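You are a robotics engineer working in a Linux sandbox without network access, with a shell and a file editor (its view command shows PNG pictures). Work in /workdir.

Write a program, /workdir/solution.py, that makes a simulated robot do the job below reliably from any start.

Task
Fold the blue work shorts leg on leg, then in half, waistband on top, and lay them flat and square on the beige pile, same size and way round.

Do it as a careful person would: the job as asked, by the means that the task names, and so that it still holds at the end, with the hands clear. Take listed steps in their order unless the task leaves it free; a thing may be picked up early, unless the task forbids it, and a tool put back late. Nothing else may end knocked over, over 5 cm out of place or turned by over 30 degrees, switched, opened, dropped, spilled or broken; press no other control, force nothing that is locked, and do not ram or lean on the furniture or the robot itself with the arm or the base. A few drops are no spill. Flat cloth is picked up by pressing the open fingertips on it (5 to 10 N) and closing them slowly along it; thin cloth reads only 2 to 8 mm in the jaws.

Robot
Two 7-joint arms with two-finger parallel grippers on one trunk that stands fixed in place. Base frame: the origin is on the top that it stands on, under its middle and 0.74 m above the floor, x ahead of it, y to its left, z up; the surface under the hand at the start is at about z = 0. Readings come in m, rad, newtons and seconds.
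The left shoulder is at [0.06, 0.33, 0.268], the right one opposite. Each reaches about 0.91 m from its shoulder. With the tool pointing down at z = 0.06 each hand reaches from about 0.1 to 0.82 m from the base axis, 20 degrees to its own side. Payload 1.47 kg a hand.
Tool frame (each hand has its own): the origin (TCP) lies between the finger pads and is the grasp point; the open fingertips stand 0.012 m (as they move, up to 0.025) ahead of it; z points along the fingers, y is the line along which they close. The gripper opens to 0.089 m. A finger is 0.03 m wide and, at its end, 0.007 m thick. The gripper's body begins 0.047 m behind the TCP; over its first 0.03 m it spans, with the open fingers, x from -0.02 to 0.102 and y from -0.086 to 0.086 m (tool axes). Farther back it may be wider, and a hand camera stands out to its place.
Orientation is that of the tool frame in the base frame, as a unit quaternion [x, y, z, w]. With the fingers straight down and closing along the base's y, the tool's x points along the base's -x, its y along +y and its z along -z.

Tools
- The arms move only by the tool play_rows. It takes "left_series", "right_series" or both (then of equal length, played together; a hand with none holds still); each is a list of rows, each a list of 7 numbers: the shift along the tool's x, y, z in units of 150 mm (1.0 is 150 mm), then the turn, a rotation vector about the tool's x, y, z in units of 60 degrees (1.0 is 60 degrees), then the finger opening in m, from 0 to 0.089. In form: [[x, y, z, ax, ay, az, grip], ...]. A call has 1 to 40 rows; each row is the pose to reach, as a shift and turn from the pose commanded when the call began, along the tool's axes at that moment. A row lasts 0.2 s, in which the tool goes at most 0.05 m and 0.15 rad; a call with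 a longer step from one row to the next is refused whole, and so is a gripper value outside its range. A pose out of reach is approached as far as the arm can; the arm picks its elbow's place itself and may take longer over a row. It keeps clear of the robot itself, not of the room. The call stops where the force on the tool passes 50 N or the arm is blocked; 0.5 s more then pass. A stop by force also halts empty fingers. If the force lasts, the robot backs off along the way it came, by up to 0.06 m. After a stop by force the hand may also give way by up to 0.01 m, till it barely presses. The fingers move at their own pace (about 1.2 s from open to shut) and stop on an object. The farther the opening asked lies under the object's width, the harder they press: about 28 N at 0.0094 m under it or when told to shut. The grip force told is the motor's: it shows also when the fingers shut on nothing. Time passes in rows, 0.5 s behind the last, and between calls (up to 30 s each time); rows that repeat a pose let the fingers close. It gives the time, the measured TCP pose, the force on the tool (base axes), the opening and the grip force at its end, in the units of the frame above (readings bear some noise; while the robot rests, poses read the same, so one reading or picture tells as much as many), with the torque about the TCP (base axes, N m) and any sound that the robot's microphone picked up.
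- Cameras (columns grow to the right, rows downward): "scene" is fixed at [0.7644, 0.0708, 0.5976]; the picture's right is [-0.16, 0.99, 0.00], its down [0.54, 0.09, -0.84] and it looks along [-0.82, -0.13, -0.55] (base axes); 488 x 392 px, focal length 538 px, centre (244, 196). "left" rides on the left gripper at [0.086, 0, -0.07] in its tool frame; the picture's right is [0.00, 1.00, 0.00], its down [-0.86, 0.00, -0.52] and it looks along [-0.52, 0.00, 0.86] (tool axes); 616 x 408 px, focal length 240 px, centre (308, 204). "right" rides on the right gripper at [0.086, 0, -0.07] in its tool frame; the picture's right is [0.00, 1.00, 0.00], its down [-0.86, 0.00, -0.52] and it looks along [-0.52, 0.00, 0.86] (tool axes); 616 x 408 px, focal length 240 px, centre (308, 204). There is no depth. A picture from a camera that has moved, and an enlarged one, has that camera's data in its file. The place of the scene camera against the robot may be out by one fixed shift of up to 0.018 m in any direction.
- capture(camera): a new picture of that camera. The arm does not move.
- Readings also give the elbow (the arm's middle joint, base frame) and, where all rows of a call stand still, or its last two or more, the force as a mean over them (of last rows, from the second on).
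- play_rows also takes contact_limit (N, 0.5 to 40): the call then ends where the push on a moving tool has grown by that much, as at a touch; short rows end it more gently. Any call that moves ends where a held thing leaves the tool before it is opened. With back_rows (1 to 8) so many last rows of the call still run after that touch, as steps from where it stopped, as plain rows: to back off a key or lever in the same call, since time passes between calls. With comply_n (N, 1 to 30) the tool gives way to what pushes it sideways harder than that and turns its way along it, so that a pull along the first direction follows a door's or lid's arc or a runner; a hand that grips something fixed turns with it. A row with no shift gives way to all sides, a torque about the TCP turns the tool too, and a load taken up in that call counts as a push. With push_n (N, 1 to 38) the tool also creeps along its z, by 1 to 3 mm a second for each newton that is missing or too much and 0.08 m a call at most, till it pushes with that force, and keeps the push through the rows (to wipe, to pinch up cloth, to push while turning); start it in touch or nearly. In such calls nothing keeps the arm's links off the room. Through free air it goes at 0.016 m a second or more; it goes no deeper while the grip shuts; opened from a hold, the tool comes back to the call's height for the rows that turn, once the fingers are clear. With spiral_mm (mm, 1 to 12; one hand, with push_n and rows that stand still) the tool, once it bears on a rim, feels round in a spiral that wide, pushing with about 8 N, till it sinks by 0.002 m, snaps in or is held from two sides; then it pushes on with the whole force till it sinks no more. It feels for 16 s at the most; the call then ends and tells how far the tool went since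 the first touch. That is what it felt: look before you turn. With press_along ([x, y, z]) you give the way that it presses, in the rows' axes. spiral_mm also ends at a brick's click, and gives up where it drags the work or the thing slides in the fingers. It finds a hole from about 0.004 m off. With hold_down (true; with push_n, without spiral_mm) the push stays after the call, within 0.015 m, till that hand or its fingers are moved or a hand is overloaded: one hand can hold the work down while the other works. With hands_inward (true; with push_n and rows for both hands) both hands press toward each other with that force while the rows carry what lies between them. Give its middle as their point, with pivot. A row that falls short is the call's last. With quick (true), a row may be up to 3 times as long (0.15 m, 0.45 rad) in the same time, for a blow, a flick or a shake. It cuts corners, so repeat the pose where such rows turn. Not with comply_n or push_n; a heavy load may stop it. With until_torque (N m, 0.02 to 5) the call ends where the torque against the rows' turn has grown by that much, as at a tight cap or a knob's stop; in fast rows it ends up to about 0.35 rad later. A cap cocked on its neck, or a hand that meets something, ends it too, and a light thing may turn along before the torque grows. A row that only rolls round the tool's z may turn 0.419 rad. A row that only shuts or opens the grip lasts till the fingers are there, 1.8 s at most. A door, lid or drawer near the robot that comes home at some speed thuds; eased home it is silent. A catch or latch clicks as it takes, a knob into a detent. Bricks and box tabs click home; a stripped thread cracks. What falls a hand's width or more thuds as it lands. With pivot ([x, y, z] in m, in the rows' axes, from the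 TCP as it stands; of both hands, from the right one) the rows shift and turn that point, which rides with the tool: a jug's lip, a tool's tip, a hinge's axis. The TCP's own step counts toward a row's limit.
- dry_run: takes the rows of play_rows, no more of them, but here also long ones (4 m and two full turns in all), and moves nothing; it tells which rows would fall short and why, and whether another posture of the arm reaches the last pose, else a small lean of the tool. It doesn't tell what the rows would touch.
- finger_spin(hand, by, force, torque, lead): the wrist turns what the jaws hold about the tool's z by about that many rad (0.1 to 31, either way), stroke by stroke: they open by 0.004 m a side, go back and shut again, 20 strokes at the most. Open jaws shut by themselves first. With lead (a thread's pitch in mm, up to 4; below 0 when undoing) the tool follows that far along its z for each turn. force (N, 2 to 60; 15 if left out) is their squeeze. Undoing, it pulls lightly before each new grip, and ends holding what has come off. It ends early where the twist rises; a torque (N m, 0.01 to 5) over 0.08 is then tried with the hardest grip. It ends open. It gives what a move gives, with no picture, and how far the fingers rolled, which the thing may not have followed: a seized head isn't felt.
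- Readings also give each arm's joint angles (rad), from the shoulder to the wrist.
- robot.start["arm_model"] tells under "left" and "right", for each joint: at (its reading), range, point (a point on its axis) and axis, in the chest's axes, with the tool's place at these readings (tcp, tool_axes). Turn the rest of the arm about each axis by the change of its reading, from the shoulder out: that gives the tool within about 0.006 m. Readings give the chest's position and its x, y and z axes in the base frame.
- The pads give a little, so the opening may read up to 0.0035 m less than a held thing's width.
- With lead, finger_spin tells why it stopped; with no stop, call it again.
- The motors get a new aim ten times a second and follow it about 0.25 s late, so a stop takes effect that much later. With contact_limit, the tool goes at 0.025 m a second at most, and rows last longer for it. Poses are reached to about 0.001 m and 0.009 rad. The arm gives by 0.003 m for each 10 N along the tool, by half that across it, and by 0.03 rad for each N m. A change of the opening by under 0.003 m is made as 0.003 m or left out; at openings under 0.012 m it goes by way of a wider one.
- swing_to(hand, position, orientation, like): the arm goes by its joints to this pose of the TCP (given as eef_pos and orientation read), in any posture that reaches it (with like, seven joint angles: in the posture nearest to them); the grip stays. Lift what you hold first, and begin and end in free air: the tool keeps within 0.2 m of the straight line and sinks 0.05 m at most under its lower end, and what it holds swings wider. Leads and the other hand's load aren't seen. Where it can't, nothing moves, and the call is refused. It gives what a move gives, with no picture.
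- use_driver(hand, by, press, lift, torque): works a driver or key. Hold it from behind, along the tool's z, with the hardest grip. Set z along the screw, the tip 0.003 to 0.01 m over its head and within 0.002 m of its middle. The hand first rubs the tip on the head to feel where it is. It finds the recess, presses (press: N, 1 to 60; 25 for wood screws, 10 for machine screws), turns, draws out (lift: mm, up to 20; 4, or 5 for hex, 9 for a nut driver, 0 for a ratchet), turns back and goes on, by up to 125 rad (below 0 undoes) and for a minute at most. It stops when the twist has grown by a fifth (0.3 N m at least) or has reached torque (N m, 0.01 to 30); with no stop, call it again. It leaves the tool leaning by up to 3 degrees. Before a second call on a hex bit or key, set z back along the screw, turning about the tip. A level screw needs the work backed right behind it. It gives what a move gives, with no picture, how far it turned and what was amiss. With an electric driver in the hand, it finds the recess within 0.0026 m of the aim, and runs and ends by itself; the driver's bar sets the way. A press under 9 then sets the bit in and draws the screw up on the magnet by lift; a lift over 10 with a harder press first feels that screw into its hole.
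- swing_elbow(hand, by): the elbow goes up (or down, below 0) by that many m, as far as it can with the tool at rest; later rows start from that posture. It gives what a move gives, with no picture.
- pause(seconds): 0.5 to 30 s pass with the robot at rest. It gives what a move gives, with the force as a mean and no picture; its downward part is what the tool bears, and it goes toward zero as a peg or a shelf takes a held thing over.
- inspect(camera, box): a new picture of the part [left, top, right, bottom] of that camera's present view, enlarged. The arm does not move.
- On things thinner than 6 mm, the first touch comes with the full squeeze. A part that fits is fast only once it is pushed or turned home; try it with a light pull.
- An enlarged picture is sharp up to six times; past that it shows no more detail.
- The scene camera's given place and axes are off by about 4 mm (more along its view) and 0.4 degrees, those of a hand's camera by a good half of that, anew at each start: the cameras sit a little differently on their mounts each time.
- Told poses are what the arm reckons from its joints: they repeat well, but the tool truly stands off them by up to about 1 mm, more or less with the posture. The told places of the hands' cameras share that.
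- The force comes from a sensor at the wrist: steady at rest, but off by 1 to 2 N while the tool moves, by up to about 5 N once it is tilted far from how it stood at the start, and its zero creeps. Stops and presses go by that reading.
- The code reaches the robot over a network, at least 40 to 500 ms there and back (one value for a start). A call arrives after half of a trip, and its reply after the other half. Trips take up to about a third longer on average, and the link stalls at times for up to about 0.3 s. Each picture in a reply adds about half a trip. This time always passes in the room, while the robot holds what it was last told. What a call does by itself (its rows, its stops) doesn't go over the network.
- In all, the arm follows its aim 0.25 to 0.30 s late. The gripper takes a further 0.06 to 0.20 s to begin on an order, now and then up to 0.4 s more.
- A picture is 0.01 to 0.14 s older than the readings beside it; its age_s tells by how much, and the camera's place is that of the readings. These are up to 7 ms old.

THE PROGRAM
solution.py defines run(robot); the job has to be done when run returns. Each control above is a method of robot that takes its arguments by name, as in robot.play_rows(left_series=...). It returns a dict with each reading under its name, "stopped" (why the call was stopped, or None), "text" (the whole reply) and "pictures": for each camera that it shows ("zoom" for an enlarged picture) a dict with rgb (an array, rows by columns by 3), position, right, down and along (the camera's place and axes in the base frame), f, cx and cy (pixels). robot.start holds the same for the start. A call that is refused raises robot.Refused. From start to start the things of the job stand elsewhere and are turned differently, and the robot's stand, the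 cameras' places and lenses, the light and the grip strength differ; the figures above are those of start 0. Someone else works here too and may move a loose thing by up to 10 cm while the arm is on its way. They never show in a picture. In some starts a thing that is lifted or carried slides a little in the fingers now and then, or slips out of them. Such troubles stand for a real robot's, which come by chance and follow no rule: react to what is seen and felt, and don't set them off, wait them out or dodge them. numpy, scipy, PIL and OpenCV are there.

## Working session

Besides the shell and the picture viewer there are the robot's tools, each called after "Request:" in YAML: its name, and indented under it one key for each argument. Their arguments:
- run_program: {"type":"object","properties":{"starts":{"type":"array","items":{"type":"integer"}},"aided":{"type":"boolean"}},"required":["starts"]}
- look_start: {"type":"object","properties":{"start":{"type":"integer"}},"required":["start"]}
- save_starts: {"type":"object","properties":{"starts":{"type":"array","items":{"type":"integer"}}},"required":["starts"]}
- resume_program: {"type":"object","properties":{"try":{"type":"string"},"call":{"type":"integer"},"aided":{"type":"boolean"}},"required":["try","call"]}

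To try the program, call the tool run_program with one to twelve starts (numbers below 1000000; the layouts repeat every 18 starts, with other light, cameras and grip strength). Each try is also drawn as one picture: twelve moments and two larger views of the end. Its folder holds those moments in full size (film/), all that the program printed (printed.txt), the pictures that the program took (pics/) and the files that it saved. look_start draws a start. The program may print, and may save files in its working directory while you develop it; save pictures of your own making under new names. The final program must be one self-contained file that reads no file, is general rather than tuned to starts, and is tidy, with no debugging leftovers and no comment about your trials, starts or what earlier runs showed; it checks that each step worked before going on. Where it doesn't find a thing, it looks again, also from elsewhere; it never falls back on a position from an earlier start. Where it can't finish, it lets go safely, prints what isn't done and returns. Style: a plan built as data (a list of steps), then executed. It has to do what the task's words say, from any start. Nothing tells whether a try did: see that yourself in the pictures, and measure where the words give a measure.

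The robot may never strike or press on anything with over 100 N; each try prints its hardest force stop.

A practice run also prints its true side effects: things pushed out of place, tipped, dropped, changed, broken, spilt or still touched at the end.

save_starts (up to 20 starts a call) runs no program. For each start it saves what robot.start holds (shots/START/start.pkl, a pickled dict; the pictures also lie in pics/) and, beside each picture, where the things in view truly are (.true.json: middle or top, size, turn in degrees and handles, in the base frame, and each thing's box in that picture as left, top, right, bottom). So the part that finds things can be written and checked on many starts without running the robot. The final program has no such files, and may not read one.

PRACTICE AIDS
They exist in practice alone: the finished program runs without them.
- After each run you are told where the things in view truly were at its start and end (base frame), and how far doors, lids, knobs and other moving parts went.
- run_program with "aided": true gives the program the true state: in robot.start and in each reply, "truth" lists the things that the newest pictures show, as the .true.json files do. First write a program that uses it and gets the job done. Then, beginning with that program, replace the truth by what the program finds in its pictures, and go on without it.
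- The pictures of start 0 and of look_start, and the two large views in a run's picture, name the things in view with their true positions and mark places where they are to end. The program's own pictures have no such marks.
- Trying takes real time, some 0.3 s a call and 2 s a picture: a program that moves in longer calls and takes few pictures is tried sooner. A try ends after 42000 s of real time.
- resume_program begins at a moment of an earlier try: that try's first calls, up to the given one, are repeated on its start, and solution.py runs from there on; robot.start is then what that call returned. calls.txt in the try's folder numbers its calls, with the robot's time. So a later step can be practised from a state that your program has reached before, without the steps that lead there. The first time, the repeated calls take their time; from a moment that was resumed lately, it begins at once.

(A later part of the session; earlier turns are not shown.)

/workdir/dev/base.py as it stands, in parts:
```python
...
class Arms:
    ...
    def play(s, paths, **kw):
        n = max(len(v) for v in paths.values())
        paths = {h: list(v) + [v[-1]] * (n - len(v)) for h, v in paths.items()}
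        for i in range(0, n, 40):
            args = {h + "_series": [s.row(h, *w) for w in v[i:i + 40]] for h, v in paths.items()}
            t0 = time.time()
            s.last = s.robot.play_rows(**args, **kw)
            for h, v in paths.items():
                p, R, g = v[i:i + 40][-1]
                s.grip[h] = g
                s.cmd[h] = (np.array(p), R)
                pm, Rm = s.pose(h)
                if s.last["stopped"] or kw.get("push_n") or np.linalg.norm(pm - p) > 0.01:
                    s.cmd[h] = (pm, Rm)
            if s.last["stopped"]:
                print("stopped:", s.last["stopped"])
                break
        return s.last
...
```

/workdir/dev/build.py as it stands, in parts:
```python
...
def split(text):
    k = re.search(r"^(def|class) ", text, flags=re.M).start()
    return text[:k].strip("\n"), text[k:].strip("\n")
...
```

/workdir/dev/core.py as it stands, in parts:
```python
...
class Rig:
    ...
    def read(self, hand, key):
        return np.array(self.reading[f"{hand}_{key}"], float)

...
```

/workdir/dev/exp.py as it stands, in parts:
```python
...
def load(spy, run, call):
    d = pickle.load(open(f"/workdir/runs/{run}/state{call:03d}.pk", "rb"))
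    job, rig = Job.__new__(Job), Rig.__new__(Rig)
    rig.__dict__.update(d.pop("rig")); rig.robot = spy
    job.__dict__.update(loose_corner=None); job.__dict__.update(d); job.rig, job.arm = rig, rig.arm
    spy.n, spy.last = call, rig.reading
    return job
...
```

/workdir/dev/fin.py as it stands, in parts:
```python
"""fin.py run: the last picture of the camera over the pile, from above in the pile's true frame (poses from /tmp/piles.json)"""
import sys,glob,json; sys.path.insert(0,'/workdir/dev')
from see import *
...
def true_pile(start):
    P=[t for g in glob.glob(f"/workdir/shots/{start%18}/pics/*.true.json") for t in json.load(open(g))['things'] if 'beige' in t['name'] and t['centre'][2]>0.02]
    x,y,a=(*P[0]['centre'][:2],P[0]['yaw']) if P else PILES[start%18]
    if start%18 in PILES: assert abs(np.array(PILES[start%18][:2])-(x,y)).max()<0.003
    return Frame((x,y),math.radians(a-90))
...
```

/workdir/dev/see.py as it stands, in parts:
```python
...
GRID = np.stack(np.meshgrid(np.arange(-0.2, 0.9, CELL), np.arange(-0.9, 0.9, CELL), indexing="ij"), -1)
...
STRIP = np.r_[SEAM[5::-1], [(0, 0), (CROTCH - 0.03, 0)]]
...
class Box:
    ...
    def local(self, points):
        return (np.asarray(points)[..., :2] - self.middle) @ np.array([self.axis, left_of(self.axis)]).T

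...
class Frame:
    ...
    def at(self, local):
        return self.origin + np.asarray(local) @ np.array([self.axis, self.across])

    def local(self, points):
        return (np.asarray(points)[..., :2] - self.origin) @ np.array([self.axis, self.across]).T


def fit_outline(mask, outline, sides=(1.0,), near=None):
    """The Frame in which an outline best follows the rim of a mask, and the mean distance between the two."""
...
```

View /tmp/m.png

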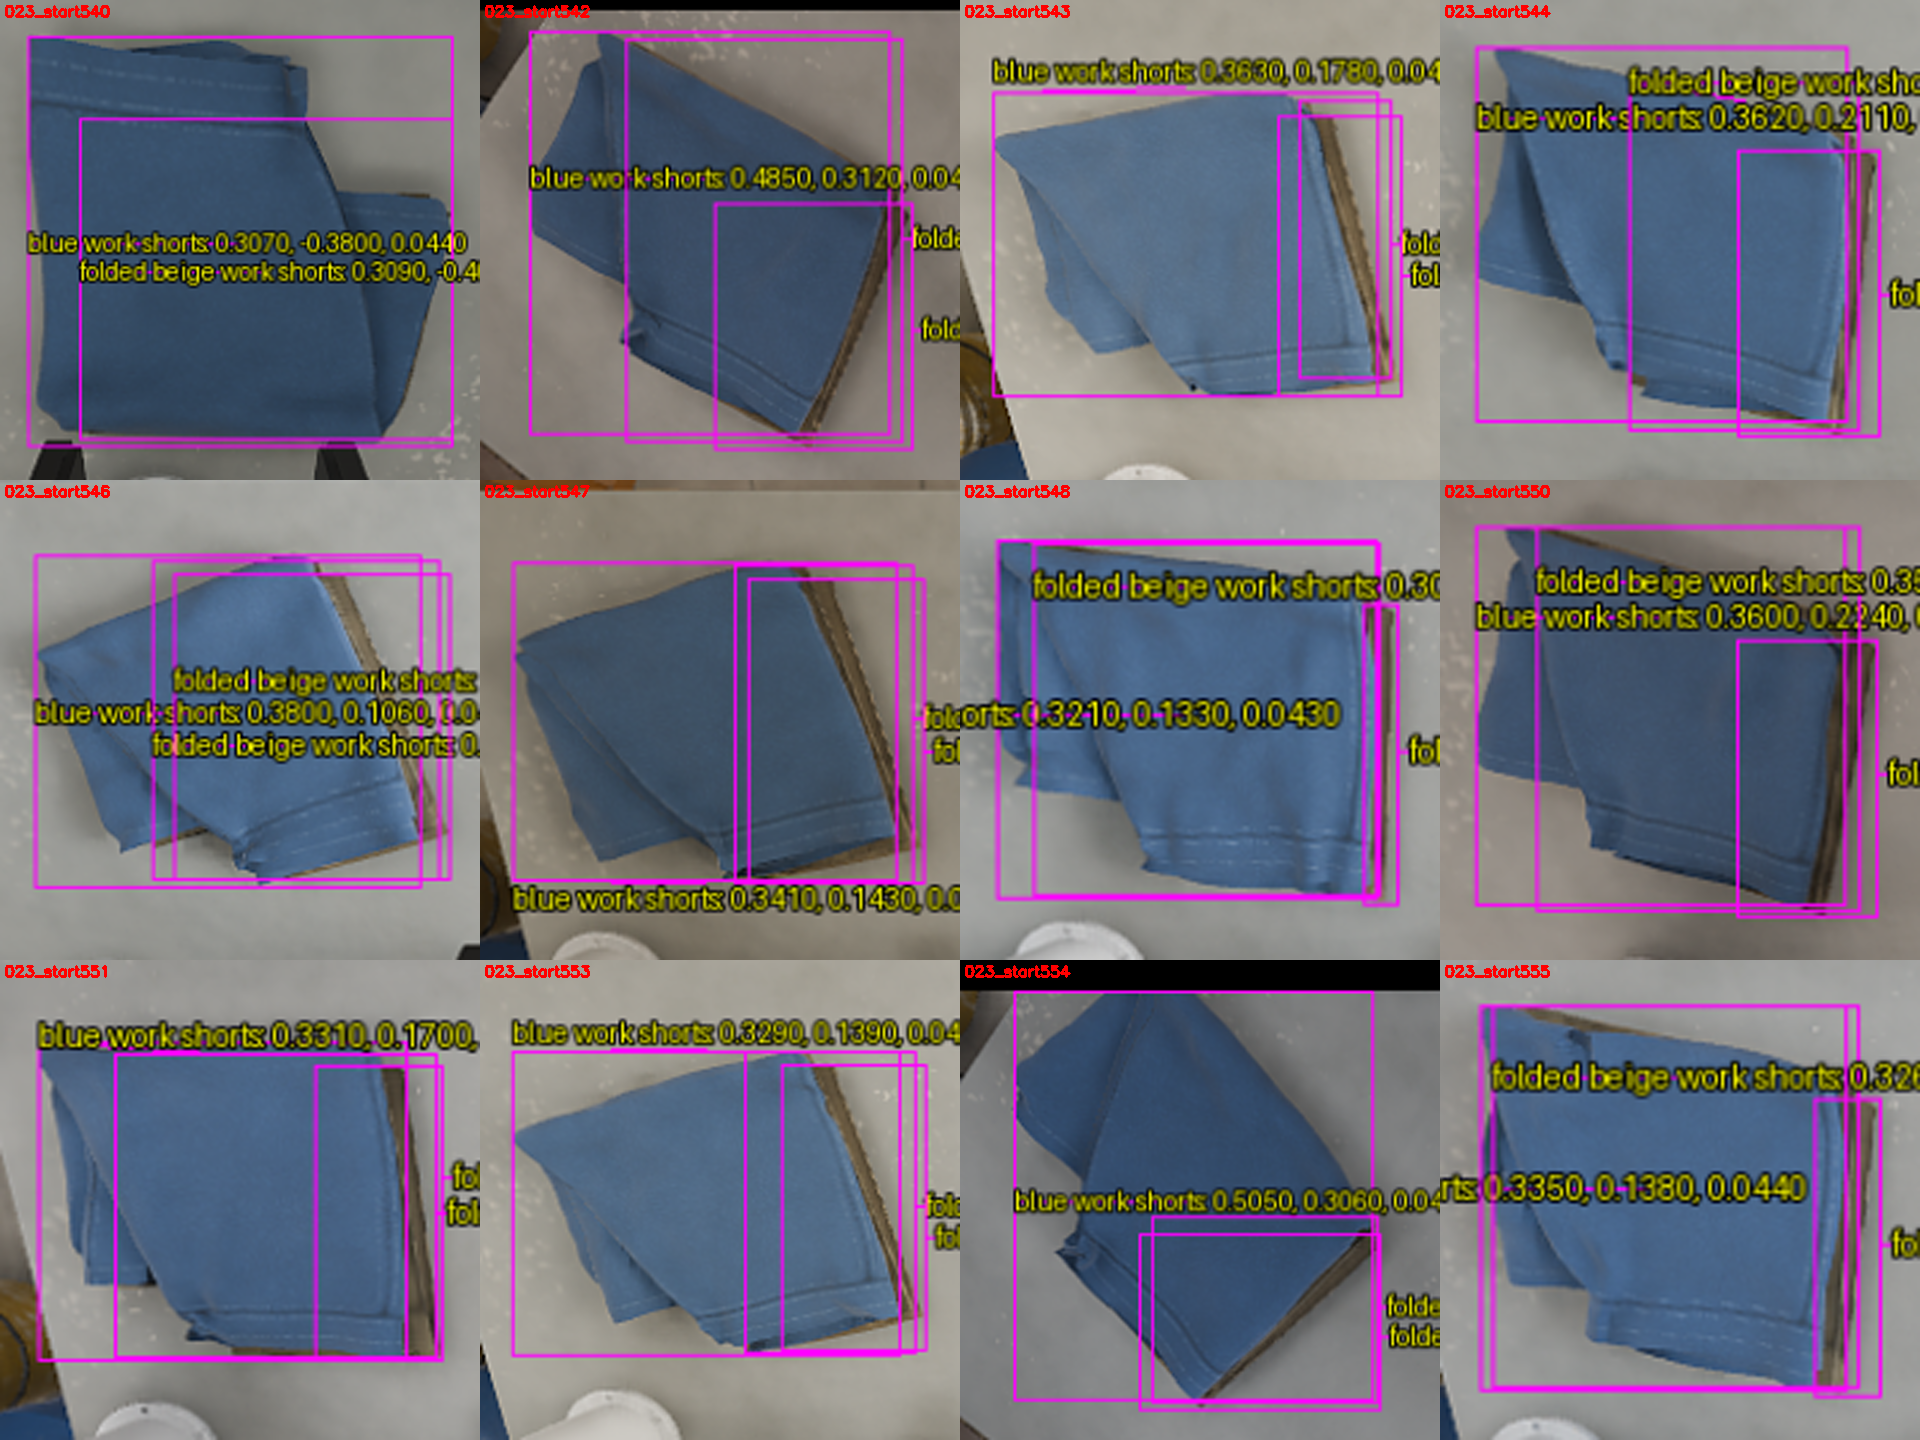

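View /workdir/runs/023_start540/film.png

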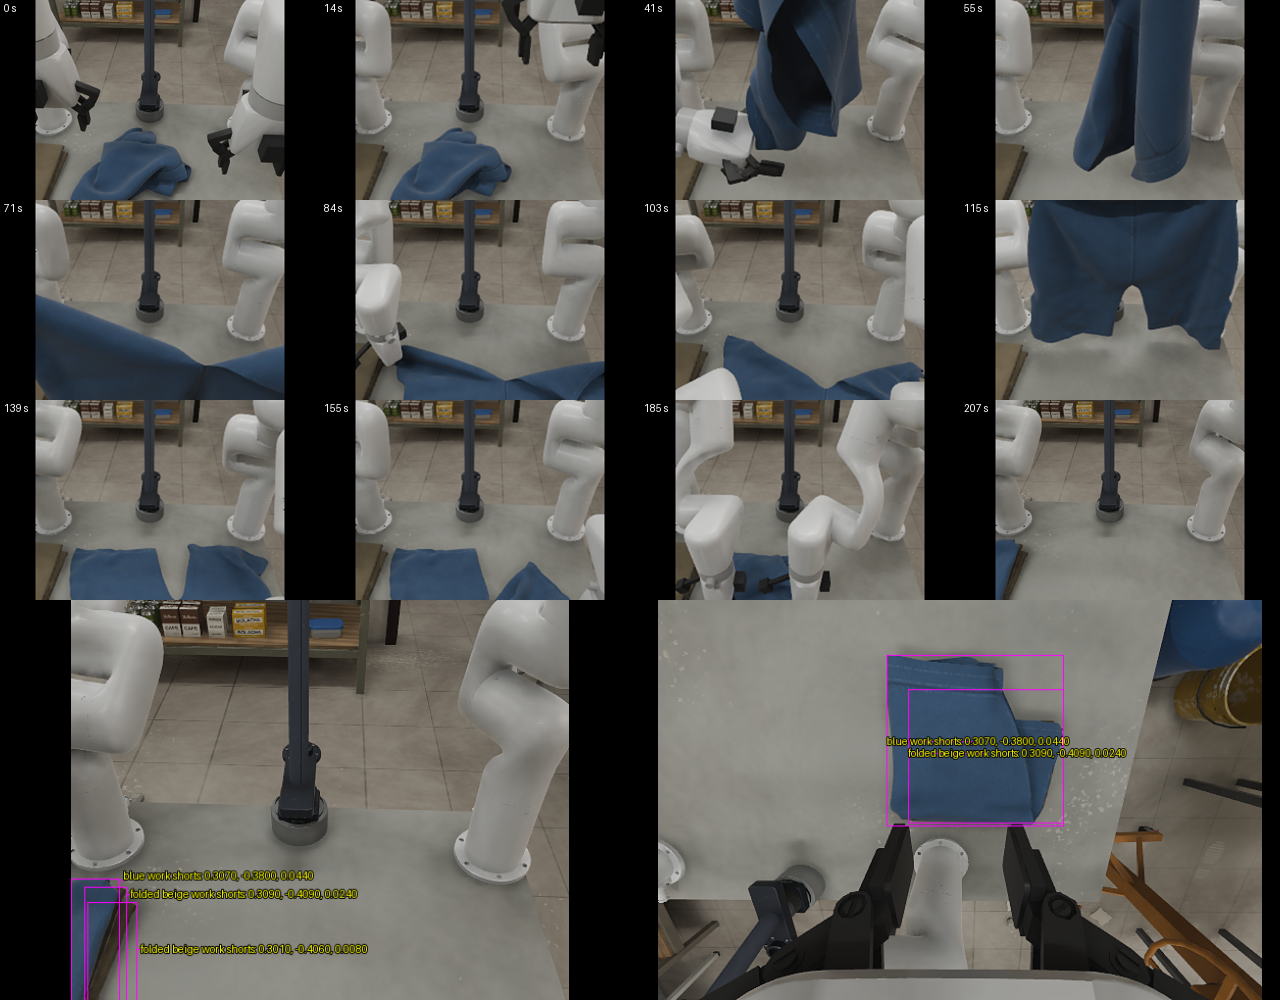

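View /workdir/runs/023_start546/film.png

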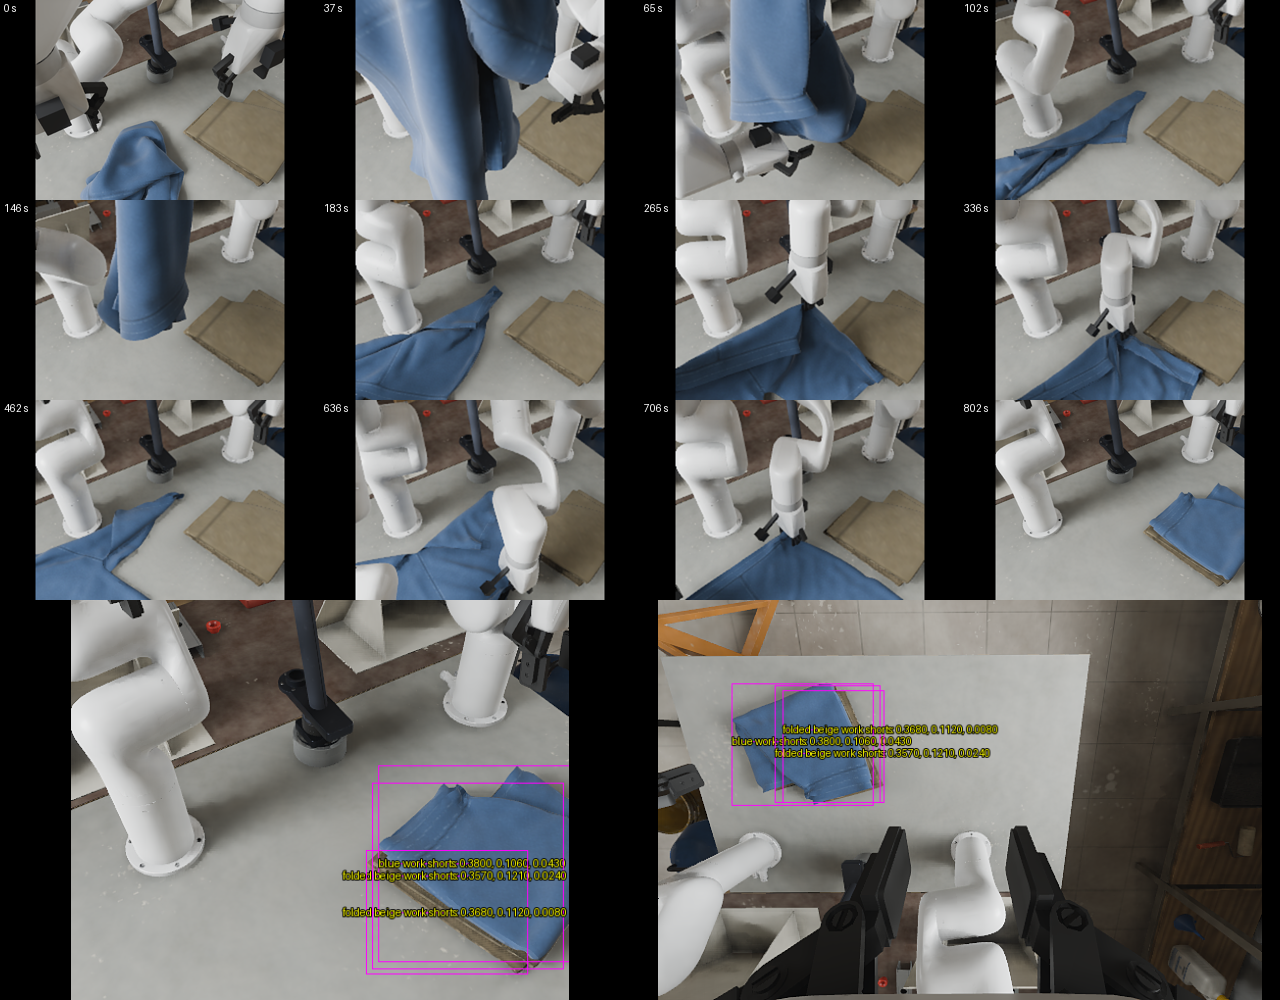

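View /workdir/runs/023_start555/film.png

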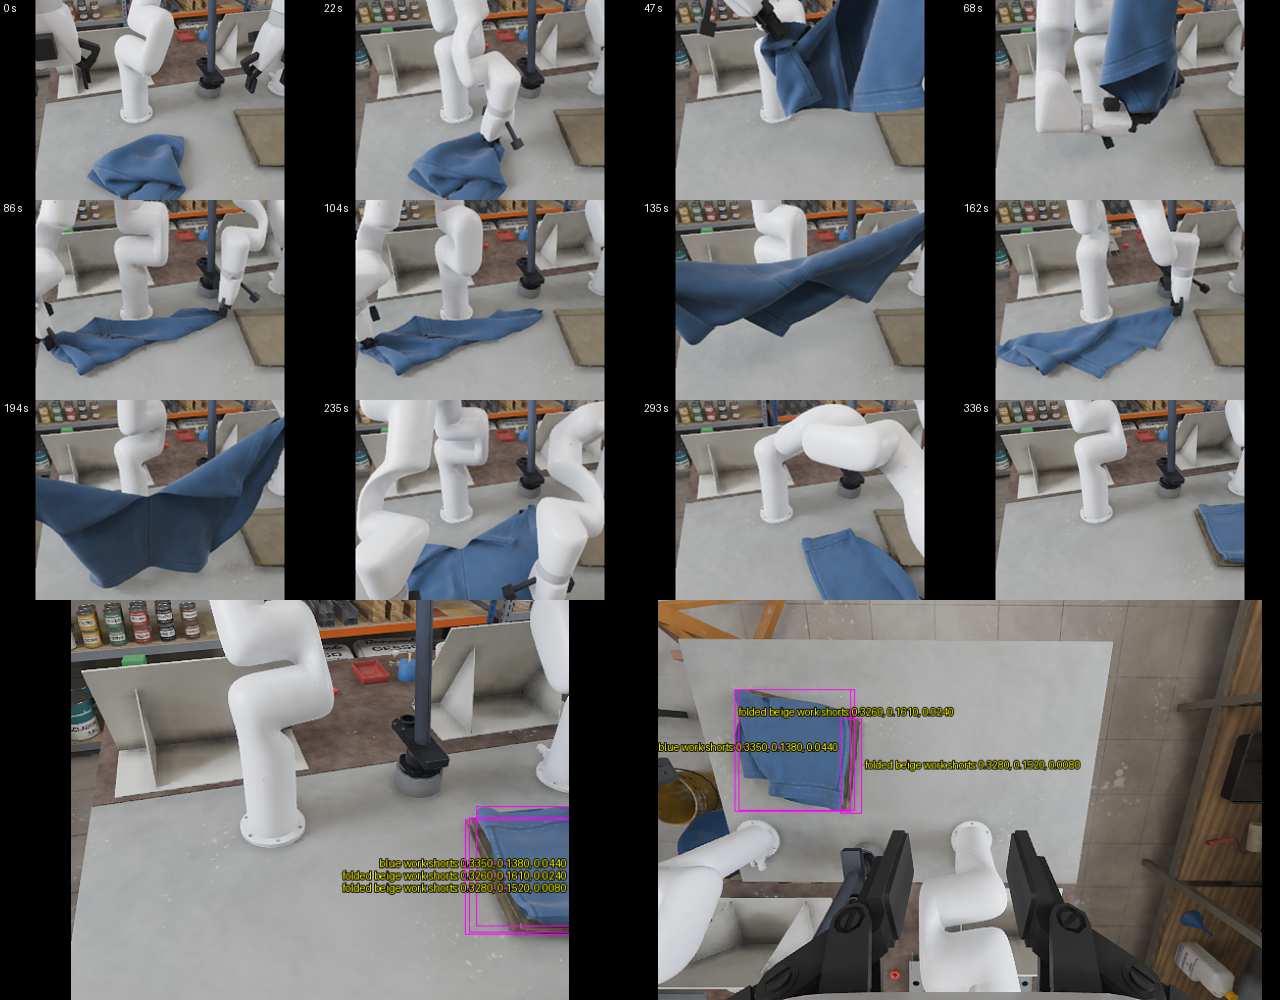

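```bash
cd /workdir && ls runs/018_start198 | head -40; ls runs/018_start198 | wc -l; grep -n "hips\|corner\|edges\|strip\|survey\|result\|place\|round\|pinch" runs/018_start198/log.txt | cut -c1-260; cat dev/dbg.py
```

```text
calls.txt
film.png
log.txt
printed.txt
s003_left_round.pkl
s003_left_round.png
s004_right_round.pkl
s004_right_round.png
s013_right_hang.pkl
s013_right_hang.png
s015_right_hang.pkl
s015_right_hang.png
s017_right_hang.pkl
s017_right_hang.png
s023_left_hang.pkl
s023_left_hang.png
s025_left_hang.pkl
s025_left_hang.png
s027_left_hang.pkl
s027_left_hang.png
s044_left_wide.pkl
s044_left_wide.png
s045_right_wide.pkl
s045_right_wide.png
s053_scene_waist.pkl
s053_scene_waist.png
s061_left_waist.pkl
s061_left_waist.png
s062_right_waist.pkl
s062_right_waist.png
s071_left_legs.pkl
s071_left_legs.png
s072_right_legs.pkl
s072_right_legs.png
s083_left_legs.pkl
s083_left_legs.png
s084_right_legs.pkl
s084_right_legs.png
s089_scene_pile.pkl
s089_scene_pile.png
50
1:[0 t0.0] == look_round
4:[3 t8.0] pic s003_left_round {'own_corners': [[0.284, -0.059, 0.002], [0.29, 0.065, 0.001], [0.288, 0.008, 0.013], [0.333, -0.027, 0.001]], 'neck': [0.282, 0.12, 0.034], 'lies_open': 0.24, 'top_z': 0.085}
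5:[4 t8.0] pic s004_right_round {'own_corners': [[0.284, -0.059, 0.002], [0.29, 0.065, 0.001], [0.288, 0.008, 0.013], [0.333, -0.027, 0.001]], 'neck': [0.282, 0.12, 0.034], 'lies_open': 0.24, 'top_z': 0.085}
6:[4 t8.0] round [ 0.296 -0.169] [0.698 1.103] [ 0.452 -0.243] 3.1021021517313567 1.0 [0.37 0.08] [ 0. -1.] 0.6399999999999973 set()
18:[10 t22.4] pinch {'left': (array([ 0.334, -0.13 ,  0.031]), array([1.5, 1.7, 8.2]), np.float64(3.6))}
23:[13 t29.2] pic s013_right_hang {'own_corners': [[0.332, 0.036, 0.648], [0.436, 0.004, 0.287], [0.383, 0.097, 0.383], [0.474, -0.032, 0.693]], 'neck': [0.469, 0.086, 0.556], 'lies_open': 0.09, 'top_z': 0.882}
26:[15 t31.4] pic s015_right_hang {'own_corners': [[0.331, 0.048, 0.647], [0.416, 0.002, 0.285], [0.393, 0.112, 0.384], [0.466, -0.036, 0.692]], 'neck': [0.475, 0.083, 0.558], 'lies_open': 0.1, 'top_z': 0.882}
30:[17 t33.8] pic s017_right_hang {'own_corners': [[0.331, 0.044, 0.647], [0.428, 0.005, 0.286], [0.392, 0.106, 0.384], [0.468, -0.034, 0.692]], 'neck': [0.475, 0.087, 0.558], 'lies_open': 0.1, 'top_z': 0.882}
44:[23 t50.1] pic s023_left_hang {'own_corners': [[0.369, 0.062, 0.174], [0.361, 0.088, 0.895], [0.313, 0.16, 0.439], [0.441, 0.067, 0.214]], 'neck': [0.485, 0.173, 0.353], 'lies_open': 0.13, 'top_z': 0.895}
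47:[25 t52.9] pic s025_left_hang {'own_corners': [[0.361, 0.052, 0.175], [0.361, 0.088, 0.895], [0.32, 0.175, 0.439], [0.43, 0.018, 0.219]], 'neck': [0.484, 0.132, 0.347], 'lies_open': 0.13, 'top_z': 0.895}
51:[27 t55.4] pic s027_left_hang {'own_corners': [[0.357, 0.049, 0.175], [0.361, 0.088, 0.895], [0.327, 0.185, 0.439], [0.43, 0.022, 0.218]], 'neck': [0.488, 0.132, 0.348], 'lies_open': 0.13, 'top_z': 0.895}
60:[29 t61.9] place 0.5722682766036233 [0.235 0.135] 0.0
94:[44 t90.2] pic s044_left_wide {'own_corners': [[0.195, 0.426, -0.076], [0.163, -0.209, 0.016], [0.583, -0.032, 0.008], [0.556, 0.319, 0.01]], 'neck': [0.559, 0.146, 0.004], 'lies_open': 0.73, 'top_z': 0.031}
95:[45 t90.2] pic s045_right_wide {'own_corners': [[0.195, 0.426, -0.076], [0.163, -0.209, 0.016], [0.583, -0.032, 0.008], [0.556, 0.319, 0.01]], 'neck': [0.559, 0.146, 0.004], 'lies_open': 0.73, 'top_z': 0.031}
96:[45 t90.2] survey 0.1688875 [ 0.455 -0.262] 3.1011298839513683 0.005911443755226332
97:[45 t90.2] hips 0.0037054404431775332 (array([0.566, 0.144]), np.float64(-3.067121331132073))
99:[45 t90.2] hips 0.0037054404431775332 (array([0.566, 0.144]), np.float64(-3.067121331132073))
100:[45 t90.2] corner [0.001 0.174]
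101:[45 t90.2] corner [-0.004 -0.17 ]
108:[48 t101.8] pinch {'left': (array([0.534, 0.31 , 0.028]), array([-2.2, -0.5,  6.6]), np.float64(4.8)), 'right': (array([ 0.563, -0.017,  0.028]), array([-1.6,  0.6,  7.1]), np.float64(10.9))}
109:[48 t101.8] place 0.4822212223286035 [0.595 0.075] 3.141592653589793
122:[53 t111.3] pic s053_scene_waist {'own_corners': [[0.443, 0.342, 0.079], [0.405, -0.188, 0.071], [0.398, -0.122, 0.525], [0.397, 0.265, 0.523]], 'neck': [0.416, 0.074, 0.514], 'lies_open': 0.11, 'top_z': 0.546}
135:[61 t130.2] pic s061_left_waist {'own_corners': [[0.253, 0.379, 0.013], [0.158, -0.195, 0.005], [0.622, -0.12, 0.008], [0.629, 0.259, 0.009]], 'neck': [0.626, 0.072, 0.002], 'lies_open': 0.9, 'top_z': 0.033}
136:[62 t130.2] pic s062_right_waist {'own_corners': [[0.253, 0.379, 0.013], [0.158, -0.195, 0.005], [0.622, -0.12, 0.008], [0.629, 0.259, 0.009]], 'neck': [0.626, 0.072, 0.002], 'lies_open': 0.9, 'top_z': 0.033}
137:[62 t130.2] survey 0.20876875 [ 0.454 -0.261] 3.1102480791250517 0.0059770382277342955
138:[62 t130.2] hips 0.003796611148179165 (array([0.628, 0.074]), np.float64(3.1052577544796964))
141:[62 t130.2] corner [ 0.004 -0.181]
142:[62 t130.2] corner [0.006 0.192]
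149:[65 t139.8] pinch {'left': (array([0.615, 0.237, 0.028]), array([-0.3, -0.6,  7.5]), np.float64(8.0))}
159:[71 t153.3] pic s071_left_legs {'own_corners': [[0.467, 0.317, 0.014], [0.164, -0.197, 0.007], [0.631, -0.112, 0.004], [0.616, -0.109, 0.031]], 'neck': [0.633, 0.066, 0.019], 'lies_open': 0.66, 'top_z': 0.031}
160:[72 t153.3] pic s072_right_legs {'own_corners': [[0.467, 0.317, 0.014], [0.164, -0.197, 0.007], [0.631, -0.112, 0.004], [0.616, -0.109, 0.031]], 'neck': [0.633, 0.066, 0.019], 'lies_open': 0.66, 'top_z': 0.031}
161:[72 t153.3] survey 0.15182500000000002 [ 0.454 -0.261] 3.1102480791250517 0.00602229156075577
171:[76 t164.6] pinch {'left': (array([0.458, 0.297, 0.027]), array([-1.3, -0.8,  6.9]), np.float64(3.6))}
182:[83 t179.3] pic s083_left_legs {'own_corners': [[0.17, -0.187, 0.024], [0.162, -0.198, 0.001], [0.631, -0.111, 0.005], [0.607, -0.115, 0.026]], 'neck': [0.633, 0.065, 0.02], 'lies_open': 0.48, 'top_z': 0.032}
183:[84 t179.3] pic s084_right_legs {'own_corners': [[0.17, -0.187, 0.024], [0.162, -0.198, 0.001], [0.631, -0.111, 0.005], [0.607, -0.115, 0.026]], 'neck': [0.633, 0.065, 0.02], 'lies_open': 0.48, 'top_z': 0.032}
184:[84 t179.3] survey 0.1087125 [ 0.454 -0.261] 3.1102480791250517 0.006214093519007809
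185:[84 t179.3] strip 0.0015174101410650796 (array([-0.008,  0.002]), np.float64(-0.020802747343415362))
187:[84 t179.3] edges -0.0014621695911079893 0.2662772128133136 [0.267 0.258] 0.2581182889304714
194:[87 t189.5] pinch {'left': (array([0.366, 0.062, 0.031]), array([-0.5,  0.5,  9.4]), np.float64(8.3)), 'right': (array([ 0.36 , -0.141,  0.03 ]), array([0.3, 0.7, 9.6]), np.float64(10.4))}
198:[89 t192.9] pic s089_scene_pile {'own_corners': [[0.307, -0.181, 0.168], [0.333, -0.2, 0.156], [0.361, -0.1, 0.082], [0.386, -0.103, 0.107]], 'neck': [0.405, 0.069, 0.095], 'lies_open': 0.08, 'top_z': 0.363}
206:[92 t203.7] == check_result
211:[96 t209.7] pic s096_left_pile {'own_corners': [[0.33, -0.521, 0.033], [0.362, -0.541, 0.037], [0.46, -0.445, 0.021], [0.445, -0.449, 0.055]], 'neck': [0.467, -0.27, 0.052], 'lies_open': 0.31, 'top_z': 0.073}
212:[97 t209.7] pic s097_right_pile {'own_corners': [[0.33, -0.521, 0.033], [0.362, -0.541, 0.037], [0.46, -0.445, 0.021], [0.445, -0.449, 0.055]], 'neck': [0.467, -0.27, 0.052], 'lies_open': 0.31, 'top_z': 0.073}
213:[97 t209.7] survey 0.0743625 [ 0.454 -0.261] 3.1102480791250517 inf
215:[97 t209.7] result [-0.016 -0.001 -0.004 -0.007]
216:[97 t209.7] end Mon Dec 28 14:49:40 2026 3196.6723001003265 [{'name': 'blue work shorts', 'centre': [0.303, -0.385, 0.042], 'corners': [[0.187, -0.53, 0.042], [0.362, -0.541, 0.037], [0.469, -0.267, 0.042], [0.198, -0.253, 0.046]], 'top_z': 0.073, 'own_cor
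"""logging wrapper for practice runs"""
import os, pickle, sys, json, traceback
import numpy as np, cv2
START = int(os.getcwd().split("start")[-1].split("_")[0]) if "start" in os.getcwd() else -1
np.set_printoptions(precision=3, suppress=True, linewidth=220)
class Spy:
    def __init__(s, robot):
        s.robot, s.start, s.Refused = robot, robot.start, robot.Refused
        s.truth = robot.start.get("truth"); s.n = 0; s.tag = ""; s.last = robot.start; s.f = open("log.txt", "w")
    def log(s, *a):
        print(f"[{s.n} t{s.last['t']}]", *a, file=s.f, flush=True)
    def blue(s):
        b = [t for t in s.truth or [] if "blue" in t["name"]]
        return b[0] if b else None
    def __getattr__(s, name):
        fn = getattr(s.robot, name)
        def call(**kw):
            s.n += 1
            r = fn(**kw)
            if r.get("truth") and name in ("capture", "inspect"): s.truth = r["truth"]
            if "t" in r:
                s.last = r
                hs = [h for h in ("left", "right") if h + "_series" in kw or kw.get("hand") == h]
                rows = len(kw.get("left_series") or kw.get("right_series") or [])
                s.log("  .", name, rows or kw.get("by", ""), *(f"{h[0]} p{np.array(r[h+'_eef_pos'])} F{r[h+'_wrist_force']} w{r[h+'_width']} q{np.round(r[h+'_joint angles'],2)}" for h in hs), r["stopped"] or "")
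                odd = [l for l in r["text"].split("\n") if ":" not in l[:24] or "sound" in l[:24]]
                if odd: s.log("  ..", " | ".join(odd)[:400])
            for cam, p in (r.get("pictures") or {}).items():
                n = f"s{s.n:03d}_{cam}_{s.tag}"
                cv2.imwrite(n + ".png", np.ascontiguousarray(np.asarray(p["rgb"])[..., ::-1]))
                pickle.dump(dict(p, truth=r.get("truth"), last={k: v for k, v in s.last.items() if k not in ("pictures", "text")}), open(n + ".pkl", "wb"))
                b = s.blue() if r.get("truth") else None
                s.log("pic", n, b and {k: b[k] for k in ("own_corners", "neck", "lies_open", "top_z")})
            return r
        return call
```

```bash
cd /workdir && ls -l --time-style=full-iso runs/023_start5{40,46}/ | cut -c30-; cat > /tmp/sbias.py <<'E'
import sys,glob,re,pickle,os; sys.path.insert(0,'/workdir/dev')
from job import *
from fin import true_pile
np.set_printoptions(precision=3,suppress=True,linewidth=220)
array=np.array
for f in sorted(glob.glob('/workdir/runs/01[6-9]*/log.txt')+glob.glob('/workdir/runs/020*/log.txt')):
    L=open(f).read().split('\n'); d=os.path.dirname(f); start=int(d.split('start')[1]); T=true_pile(start)
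    for i,l in enumerate(L):
        if '== fold_onto_pile' not in l: continue
        j=next((k for k in range(i,len(L)) if '== check_result' in L[k] or 'TROUBLE' in L[k]),None)
        if j is None or 'TROUBLE' in L[j]: continue
        truth=lambda l: eval(l[l.index('{'):])
        b=truth(next(x for x in L[i::-1] if '] pic ' in x and '{' in x)); a=truth(next(x for x in L[j:] if '] pic ' in x and '{' in x))
        pin=truth([x for x in L[i:j] if '] pinch ' in x][-1]); P=np.mean([v[0][:2] for v in pin.values()],0)
        n=int(l[1:].split()[0]); st=pickle.load(open(f'{d}/state{n:03d}.pk','rb')); S=st['shorts']; pile=st['pile']
        strip,m=fit_outline(st['mask'],STRIP,(1.0,),S)
        loc=S.local(GRID[st['mask']]); we=np.median([loc[abs(loc[:,1]-w)<0.01,0].min() for w in (0.03,0.06,0.09,0.12,0.15)])
        last=[x for x in L[i:j] if 'play_rows' in x and ' l p[' in x and ' r p[' in x][-1]; E=np.mean([np.fromstring(s,sep=' ')[:2] for s in re.findall(r' p\[(.*?)\]',last)],0)
        W=lambda t: np.r_[[t['neck']],t['own_corners'][2:]]
        mid=lambda s: 0.5*s[0]+0.25*(s[1]+s[2])
        before=S.local(W(b))[:,0]; after=T.local(W(a))[:,0]
        ln=S.local(P)[0]-mid(before); ln2=T.local(E)[0]-mid(after)
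        print(d[-12:],'L%2d'%(start%18),'true waist',before,'seen %.3f strip %.3f'%(we,S.local(strip.origin)[0]),'pinch %.3f len %.3f'%(S.local(P)[0],ln),'| pile0 %.3f end %.3f'%(T.local(pile.at((0,0.1)))[0],T.local(E)[0]),'after',after,'%.3f len %.3f lost %.3f'%(mid(after),ln2,ln-ln2),'w %.1f %.1f'%tuple(v[2] for v in pin.values()) if len(pin)==2 else '')
E
python3 /tmp/sbias.py
```

```text
885 1970-01-01 00:00:00.000000000 +0000 calls.txt
939 1970-01-01 00:00:00.000000000 +0000 film.png
355 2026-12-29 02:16:27.832928743 +0000 printed.txt
825 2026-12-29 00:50:17.699464739 +0000 solution.py



566 1970-01-01 00:00:00.000000000 +0000 calls.txt
779 1970-01-01 00:00:00.000000000 +0000 film.png
319 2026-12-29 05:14:16.237318665 +0000 printed.txt
825 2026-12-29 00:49:09.553508961 +0000 solution.py
016_start162 L 0 true waist [-0.004 -0.003  0.033] seen -0.006 strip -0.014 pinch 0.252 len 0.246 | pile0 -0.138 end 0.095 after [-0.131 -0.136 -0.108] -0.127 len 0.221 lost 0.025 w 10.6 9.9
016_start164 L 2 true waist [-0.001  0.017  0.038] seen -0.004 strip -0.004 pinch 0.266 len 0.253 | pile0 -0.132 end 0.120 after [-0.111 -0.112 -0.102] -0.109 len 0.229 lost 0.024 w 9.9 9.9
016_start165 L 3 true waist [-0.004  0.013  0.056] seen -0.002 strip -0.004 pinch 0.264 len 0.249 | pile0 -0.131 end 0.121 after [-0.106 -0.115 -0.09 ] -0.104 len 0.225 lost 0.024 w 9.7 10.4
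016_start166 L 4 true waist [0.002 0.014 0.045] seen -0.003 strip -0.003 pinch 0.265 len 0.249 | pile0 -0.133 end 0.119 after [-0.106 -0.116 -0.093] -0.105 len 0.224 lost 0.025 w 10.8 9.2
016_start178 L16 true waist [-0.014  0.007  0.025] seen -0.010 strip -0.014 pinch 0.258 len 0.257 | pile0 -0.130 end 0.122 after [-0.115 -0.119 -0.098] -0.112 len 0.233 lost 0.023 w 10.4 10.4
018_start169 L 7 true waist [-0.009  0.007  0.023] seen -0.005 strip -0.010 pinch 0.265 len 0.262 | pile0 -0.138 end 0.099 after [-0.139 -0.135 -0.123] -0.134 len 0.233 lost 0.028 w 10.4 11.2
018_start198 L 0 true waist [-0.006 -0.01   0.014] seen -0.006 strip -0.008 pinch 0.260 len 0.262 | pile0 -0.141 end 0.084 after [-0.156 -0.152 -0.137] -0.150 len 0.234 lost 0.028 w 8.3 10.4
018_start203 L 5 true waist [-0.009  0.02   0.012] seen -0.010 strip -0.016 pinch 0.266 len 0.262 | pile0 -0.133 end 0.104 after [-0.146 -0.112 -0.121] -0.131 len 0.235 lost 0.027 w 11.2 7.3
018_start204 L 6 true waist [-0.015 -0.     0.011] seen -0.011 strip -0.019 pinch 0.260 len 0.265 | pile0 -0.133 end 0.107 after [-0.13  -0.082 -0.128] -0.118 len 0.225 lost 0.040 w 10.4 6.8
018_start206 L 8 true waist [-0.024 -0.003 -0.006] seen -0.023 strip -0.028 pinch 0.241 len 0.256 | pile0 -0.133 end 0.105 after [-0.129 -0.115 -0.095] -0.117 len 0.221 lost 0.034 w 11.2 10.0
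019_start187 L 7 true waist [0.005 0.037 0.005] seen -0.010 strip -0.018 pinch 0.260 len 0.247 | pile0 -0.131 end 0.106 after [-0.129 -0.113 -0.125] -0.124 len 0.230 lost 0.017 w 12.8 11.2
019_start191 L11 true waist [-0.01   0.013  0.028] seen -0.010 strip -0.009 pinch 0.264 len 0.259 | pile0 -0.136 end 0.100 after [-0.151 -0.122 -0.111] -0.134 len 0.234 lost 0.025 w 8.4 10.8
019_start208 L10 true waist [-0.003  0.004  0.026] seen -0.007 strip -0.008 pinch 0.265 len 0.259 | pile0 -0.136 end 0.102 after [-0.138 -0.135 -0.114] -0.131 len 0.234 lost 0.025 w 8.1 7.8
019_start211 L13 true waist [-0.013  0.027 -0.006] seen -0.012 strip -0.015 pinch 0.263 len 0.264 | pile0 -0.139 end 0.099 after [-0.152 -0.113 -0.146] -0.141 len 0.239 lost 0.025 w 11.2 10.6
020_start228 L12 true waist [0.003 0.034 0.003] seen -0.001 strip -0.007 pinch 0.264 len 0.254 | pile0 -0.132 end 0.105 after [-0.121 -0.099 -0.123] -0.116 len 0.221 lost 0.033 w 10.9 10.4
020_start230 L14 true waist [-0.001  0.013  0.03 ] seen -0.000 strip -0.001 pinch 0.263 len 0.253 | pile0 -0.133 end 0.104 after [-0.132 -0.136 -0.127] -0.132 len 0.236 lost 0.017 w 9.7 12.5
020_start231 L15 true waist [-0.01   0.007  0.013] seen -0.005 strip -0.008 pinch 0.264 len 0.264 | pile0 -0.128 end 0.110 after [-0.128 -0.119 -0.119] -0.123 len 0.233 lost 0.031 w 9.5 8.4
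020_start233 L17 true waist [-0.009 -0.001  0.024] seen -0.005 strip -0.012 pinch 0.264 len 0.262 | pile0 -0.138 end 0.102 after [-0.143 -0.118 -0.124] -0.132 len 0.233 lost 0.029 w 13.2 11.1
```

```bash
cd /workdir && sed -n 186,212p runs/018_start198/log.txt | cut -c1-420; grep -n "play_rows" runs/016_start162/log.txt | tail -6 | cut -c1-420
```

```text
[84 t179.3] == fold_onto_pile
[84 t179.3] edges -0.0014621695911079893 0.2662772128133136 [0.267 0.258] 0.2581182889304714
[85 t182.5]   . play_rows 6 l p[0.364 0.065 0.099] F[0.0, 0.3, 0.3] w0.0751 q[ 0.84 -0.01 -0.12  2.46 -0.    0.69 -0.89] r p[ 0.355 -0.143  0.099] F[-0.1, -0.5, -0.1] w0.0745 q[-0.7  -0.57  1.29  2.6   0.74  0.87  1.62] 
[85 t182.5]   .. left joints allow a turn about the tool's z of: [2.094, -3.84] | right joints allow a turn about the tool's z of: [1.745, -5.061]
[86 t183.9]   . play_rows 3 l p[0.364 0.064 0.036] F[-0.3, 0.2, 0.3] w0.0751 q[ 0.82  0.16 -0.1   2.49  0.04  0.49 -0.92] r p[ 0.356 -0.143  0.036] F[-0.4, -0.2, -0.3] w0.0745 q[-1.03 -0.43  1.7   2.63  0.8   0.61  1.6 ] 
[86 t183.9]   .. left joints allow a turn about the tool's z of: [2.269, -4.712] | right joints allow a turn about the tool's z of: [1.745, -5.061]
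[87 t189.5]   . play_rows 10 l p[0.366 0.062 0.031] F[-0.5, 0.5, 9.4] w0.0083 q[ 0.82  0.18 -0.09  2.49  0.04  0.47 -0.92] r p[ 0.36  -0.141  0.03 ] F[0.3, 0.7, 9.6] w0.0104 q[-1.09 -0.43  1.77  2.62  0.82  0.59  1.58] 
[87 t189.5]   .. left joints allow a turn about the tool's z of: [2.269, -4.712] | right joints allow a turn about the tool's z of: [1.745, -5.061]
[87 t189.5] pinch {'left': (array([0.366, 0.062, 0.031]), array([-0.5,  0.5,  9.4]), np.float64(8.3)), 'right': (array([ 0.36 , -0.141,  0.03 ]), array([0.3, 0.7, 9.6]), np.float64(10.4))}
[88 t192.9]   . play_rows 13 l p[0.361 0.065 0.354] F[-0.2, -4.5, -1.3] w0.008 q[ 0.79 -0.25 -0.06  1.94 -0.02  1.46 -0.88] r p[ 0.356 -0.142  0.356] F[-0.4, 4.8, -1.5] w0.0104 q[-0.56 -0.68  0.76  2.06  0.46  1.62  1.71] 
[88 t192.9]   .. left joints allow a turn about the tool's z of: [2.269, -4.014] | right joints allow a turn about the tool's z of: [2.094, -5.236]
[88 t192.9] hang 4.643298124353351
[89 t192.9] pic s089_scene_pile {'own_corners': [[0.307, -0.181, 0.168], [0.333, -0.2, 0.156], [0.361, -0.1, 0.082], [0.386, -0.103, 0.107]], 'neck': [0.405, 0.069, 0.095], 'lies_open': 0.08, 'top_z': 0.363}
[90 t197.2]   . play_rows 15 l p[ 0.488 -0.281  0.35 ] F[0.2, -4.3, -2.1] w0.008 q[ 0.96  0.58 -0.    1.1   0.    0.92 -0.66] r p[ 0.482 -0.488  0.35 ] F[-0.1, 4.5, -0.7] w0.0104 q[-0.83 -0.1   0.44  1.79  0.04  1.45  1.22] 
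[90 t197.2]   .. left joints allow a turn about the tool's z of: [2.618, -4.014] | right joints allow a turn about the tool's z of: [1.745, -4.189]
[90 t197.2] there 4.39313779947398
[91 t202.1]   . play_rows 19 l p[ 0.234 -0.275  0.094] F[-0.5, -3.4, -0.5] w0.008 q[ 1.23  0.67  0.08  1.48 -0.06  0.98 -0.28] r p[ 0.216 -0.481  0.08 ] F[1.1, 3.9, 0.2] w0.0104 q[-0.66 -0.59 -0.14  3.01 -0.1   0.81  0.9 ] 
[91 t202.1]   .. left hand out of reach, approached as far as the arm can: row 18 (row 18: the arm would meet the other arm; short by 0.015 m and 0.0 rad) | left joints allow a turn about the tool's z of: [3.142, -3.316] | right joints allow a turn about the tool's z of: [1.396, -4.712]
[92 t203.7]   . play_rows 1 l p[ 0.234 -0.274  0.094] F[-0.1, 0.2, 0.2] w0.0496 q[ 1.23  0.67  0.08  1.48 -0.06  0.98 -0.28] r p[ 0.216 -0.482  0.081] F[-0.3, 0.0, -0.3] w0.0503 q[-0.66 -0.58 -0.14  3.01 -0.1   0.81  0.9 ] 
[92 t203.7]   .. left joints allow a turn about the tool's z of: [3.142, -3.316] | right joints allow a turn about the tool's z of: [1.396, -4.712]
[92 t203.7] == check_result
[93 t205.1]   . play_rows 2 l p[ 0.233 -0.274  0.14 ] F[0.0, -0.1, 0.3] w0.0496 q[ 1.25  0.62  0.05  1.44 -0.03  1.09 -0.3 ] r p[ 0.216 -0.482  0.14 ] F[-0.2, -0.2, -0.2] w0.0503 q[-0.68 -0.88 -0.11  2.99 -0.1   1.04  0.92] 
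[93 t205.1]   .. left joints allow a turn about the tool's z of: [1.047, -3.665] | right joints allow a turn about the tool's z of: [1.571, -4.887]
[94 t207.3]   . swing_to  r p[ 0.307 -0.374  0.383] F[-0.1, -0.3, -0.8] w0.0503 q[-0.21 -0.94 -0.01  2.37  0.04  1.49 -0.21] 
[95 t209.7]   . swing_to  l p[0.327 0.08  0.59 ] F[0.0, 0.2, -0.3] w0.0496 q[ 0.93 -0.2  -0.01  1.21 -0.24  1.94  0.82] 
[96 t209.7] pic s096_left_pile {'own_corners': [[0.33, -0.521, 0.033], [0.362, -0.541, 0.037], [0.46, -0.445, 0.021], [0.445, -0.449, 0.055]], 'neck': [0.467, -0.27, 0.052], 'lies_open': 0.31, 'top_z': 0.073}
[97 t209.7] pic s097_right_pile {'own_corners': [[0.33, -0.521, 0.033], [0.362, -0.541, 0.037], [0.46, -0.445, 0.021], [0.445, -0.449, 0.055]], 'neck': [0.467, -0.27, 0.052], 'lies_open': 0.31, 'top_z': 0.073}
195:[88 t176.9]   . play_rows 10 l p[0.356 0.064 0.03 ] F[-1.2, -0.5, 10.2] w0.0106 q[ 0.86  0.16 -0.12  2.52  0.05  0.45 -0.79] r p[ 0.377 -0.135  0.032] F[-1.9, -0.5, 9.8] w0.0099 q[-1.3  -0.3   1.93  2.59  0.61  0.51  1.58] 
198:[89 t180.2]   . play_rows 13 l p[0.353 0.066 0.351] F[0.1, -0.8, -1.2] w0.0103 q[ 0.83 -0.28 -0.08  1.97 -0.03  1.45 -0.72] r p[ 0.374 -0.136  0.353] F[-0.2, 0.9, -1.6] w0.0099 q[-0.53 -0.58  0.78  2.02  0.4   1.56  1.64] 
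202:[91 t184.1]   . play_rows 15 l p[ 0.476 -0.277  0.346] F[-0.2, -1.7, -1.9] w0.0103 q[ 0.97  0.58 -0.    1.09  0.01  0.98 -0.66] r p[ 0.468 -0.481  0.346] F[0.1, 1.5, -1.1] w0.0099 q[-0.81 -0.17  0.41  1.86  0.06  1.43  1.2 ] 
205:[92 t188.8]   . play_rows 19 l p[ 0.224 -0.267  0.101] F[-0.1, 0.0, -0.3] w0.0103 q[ 1.27  0.63  0.04  1.53 -0.03  0.98 -0.3 ] r p[ 0.206 -0.468  0.092] F[0.9, 0.0, -0.5] w0.0095 q[-0.45 -0.72 -0.38  3.02 -0.3   0.96  1.08] 
207:[93 t190.2]   . play_rows 1 l p[ 0.224 -0.267  0.1  ] F[-0.2, 0.2, -0.2] w0.0498 q[ 1.27  0.63  0.04  1.53 -0.03  0.98 -0.3 ] r p[ 0.206 -0.468  0.092] F[0.2, -0.1, -0.3] w0.0498 q[-0.45 -0.72 -0.38  3.02 -0.3   0.96  1.08] 
210:[94 t191.2]   . play_rows 2 l p[ 0.225 -0.267  0.141] F[-0.3, 0.3, -0.6] w0.0498 q[ 1.26  0.58  0.05  1.49 -0.03  1.07 -0.3 ] r p[ 0.205 -0.468  0.14 ] F[0.1, -0.5, -0.4] w0.0498 q[-0.48 -0.99 -0.31  3.01 -0.28  1.14  1.08] 
```

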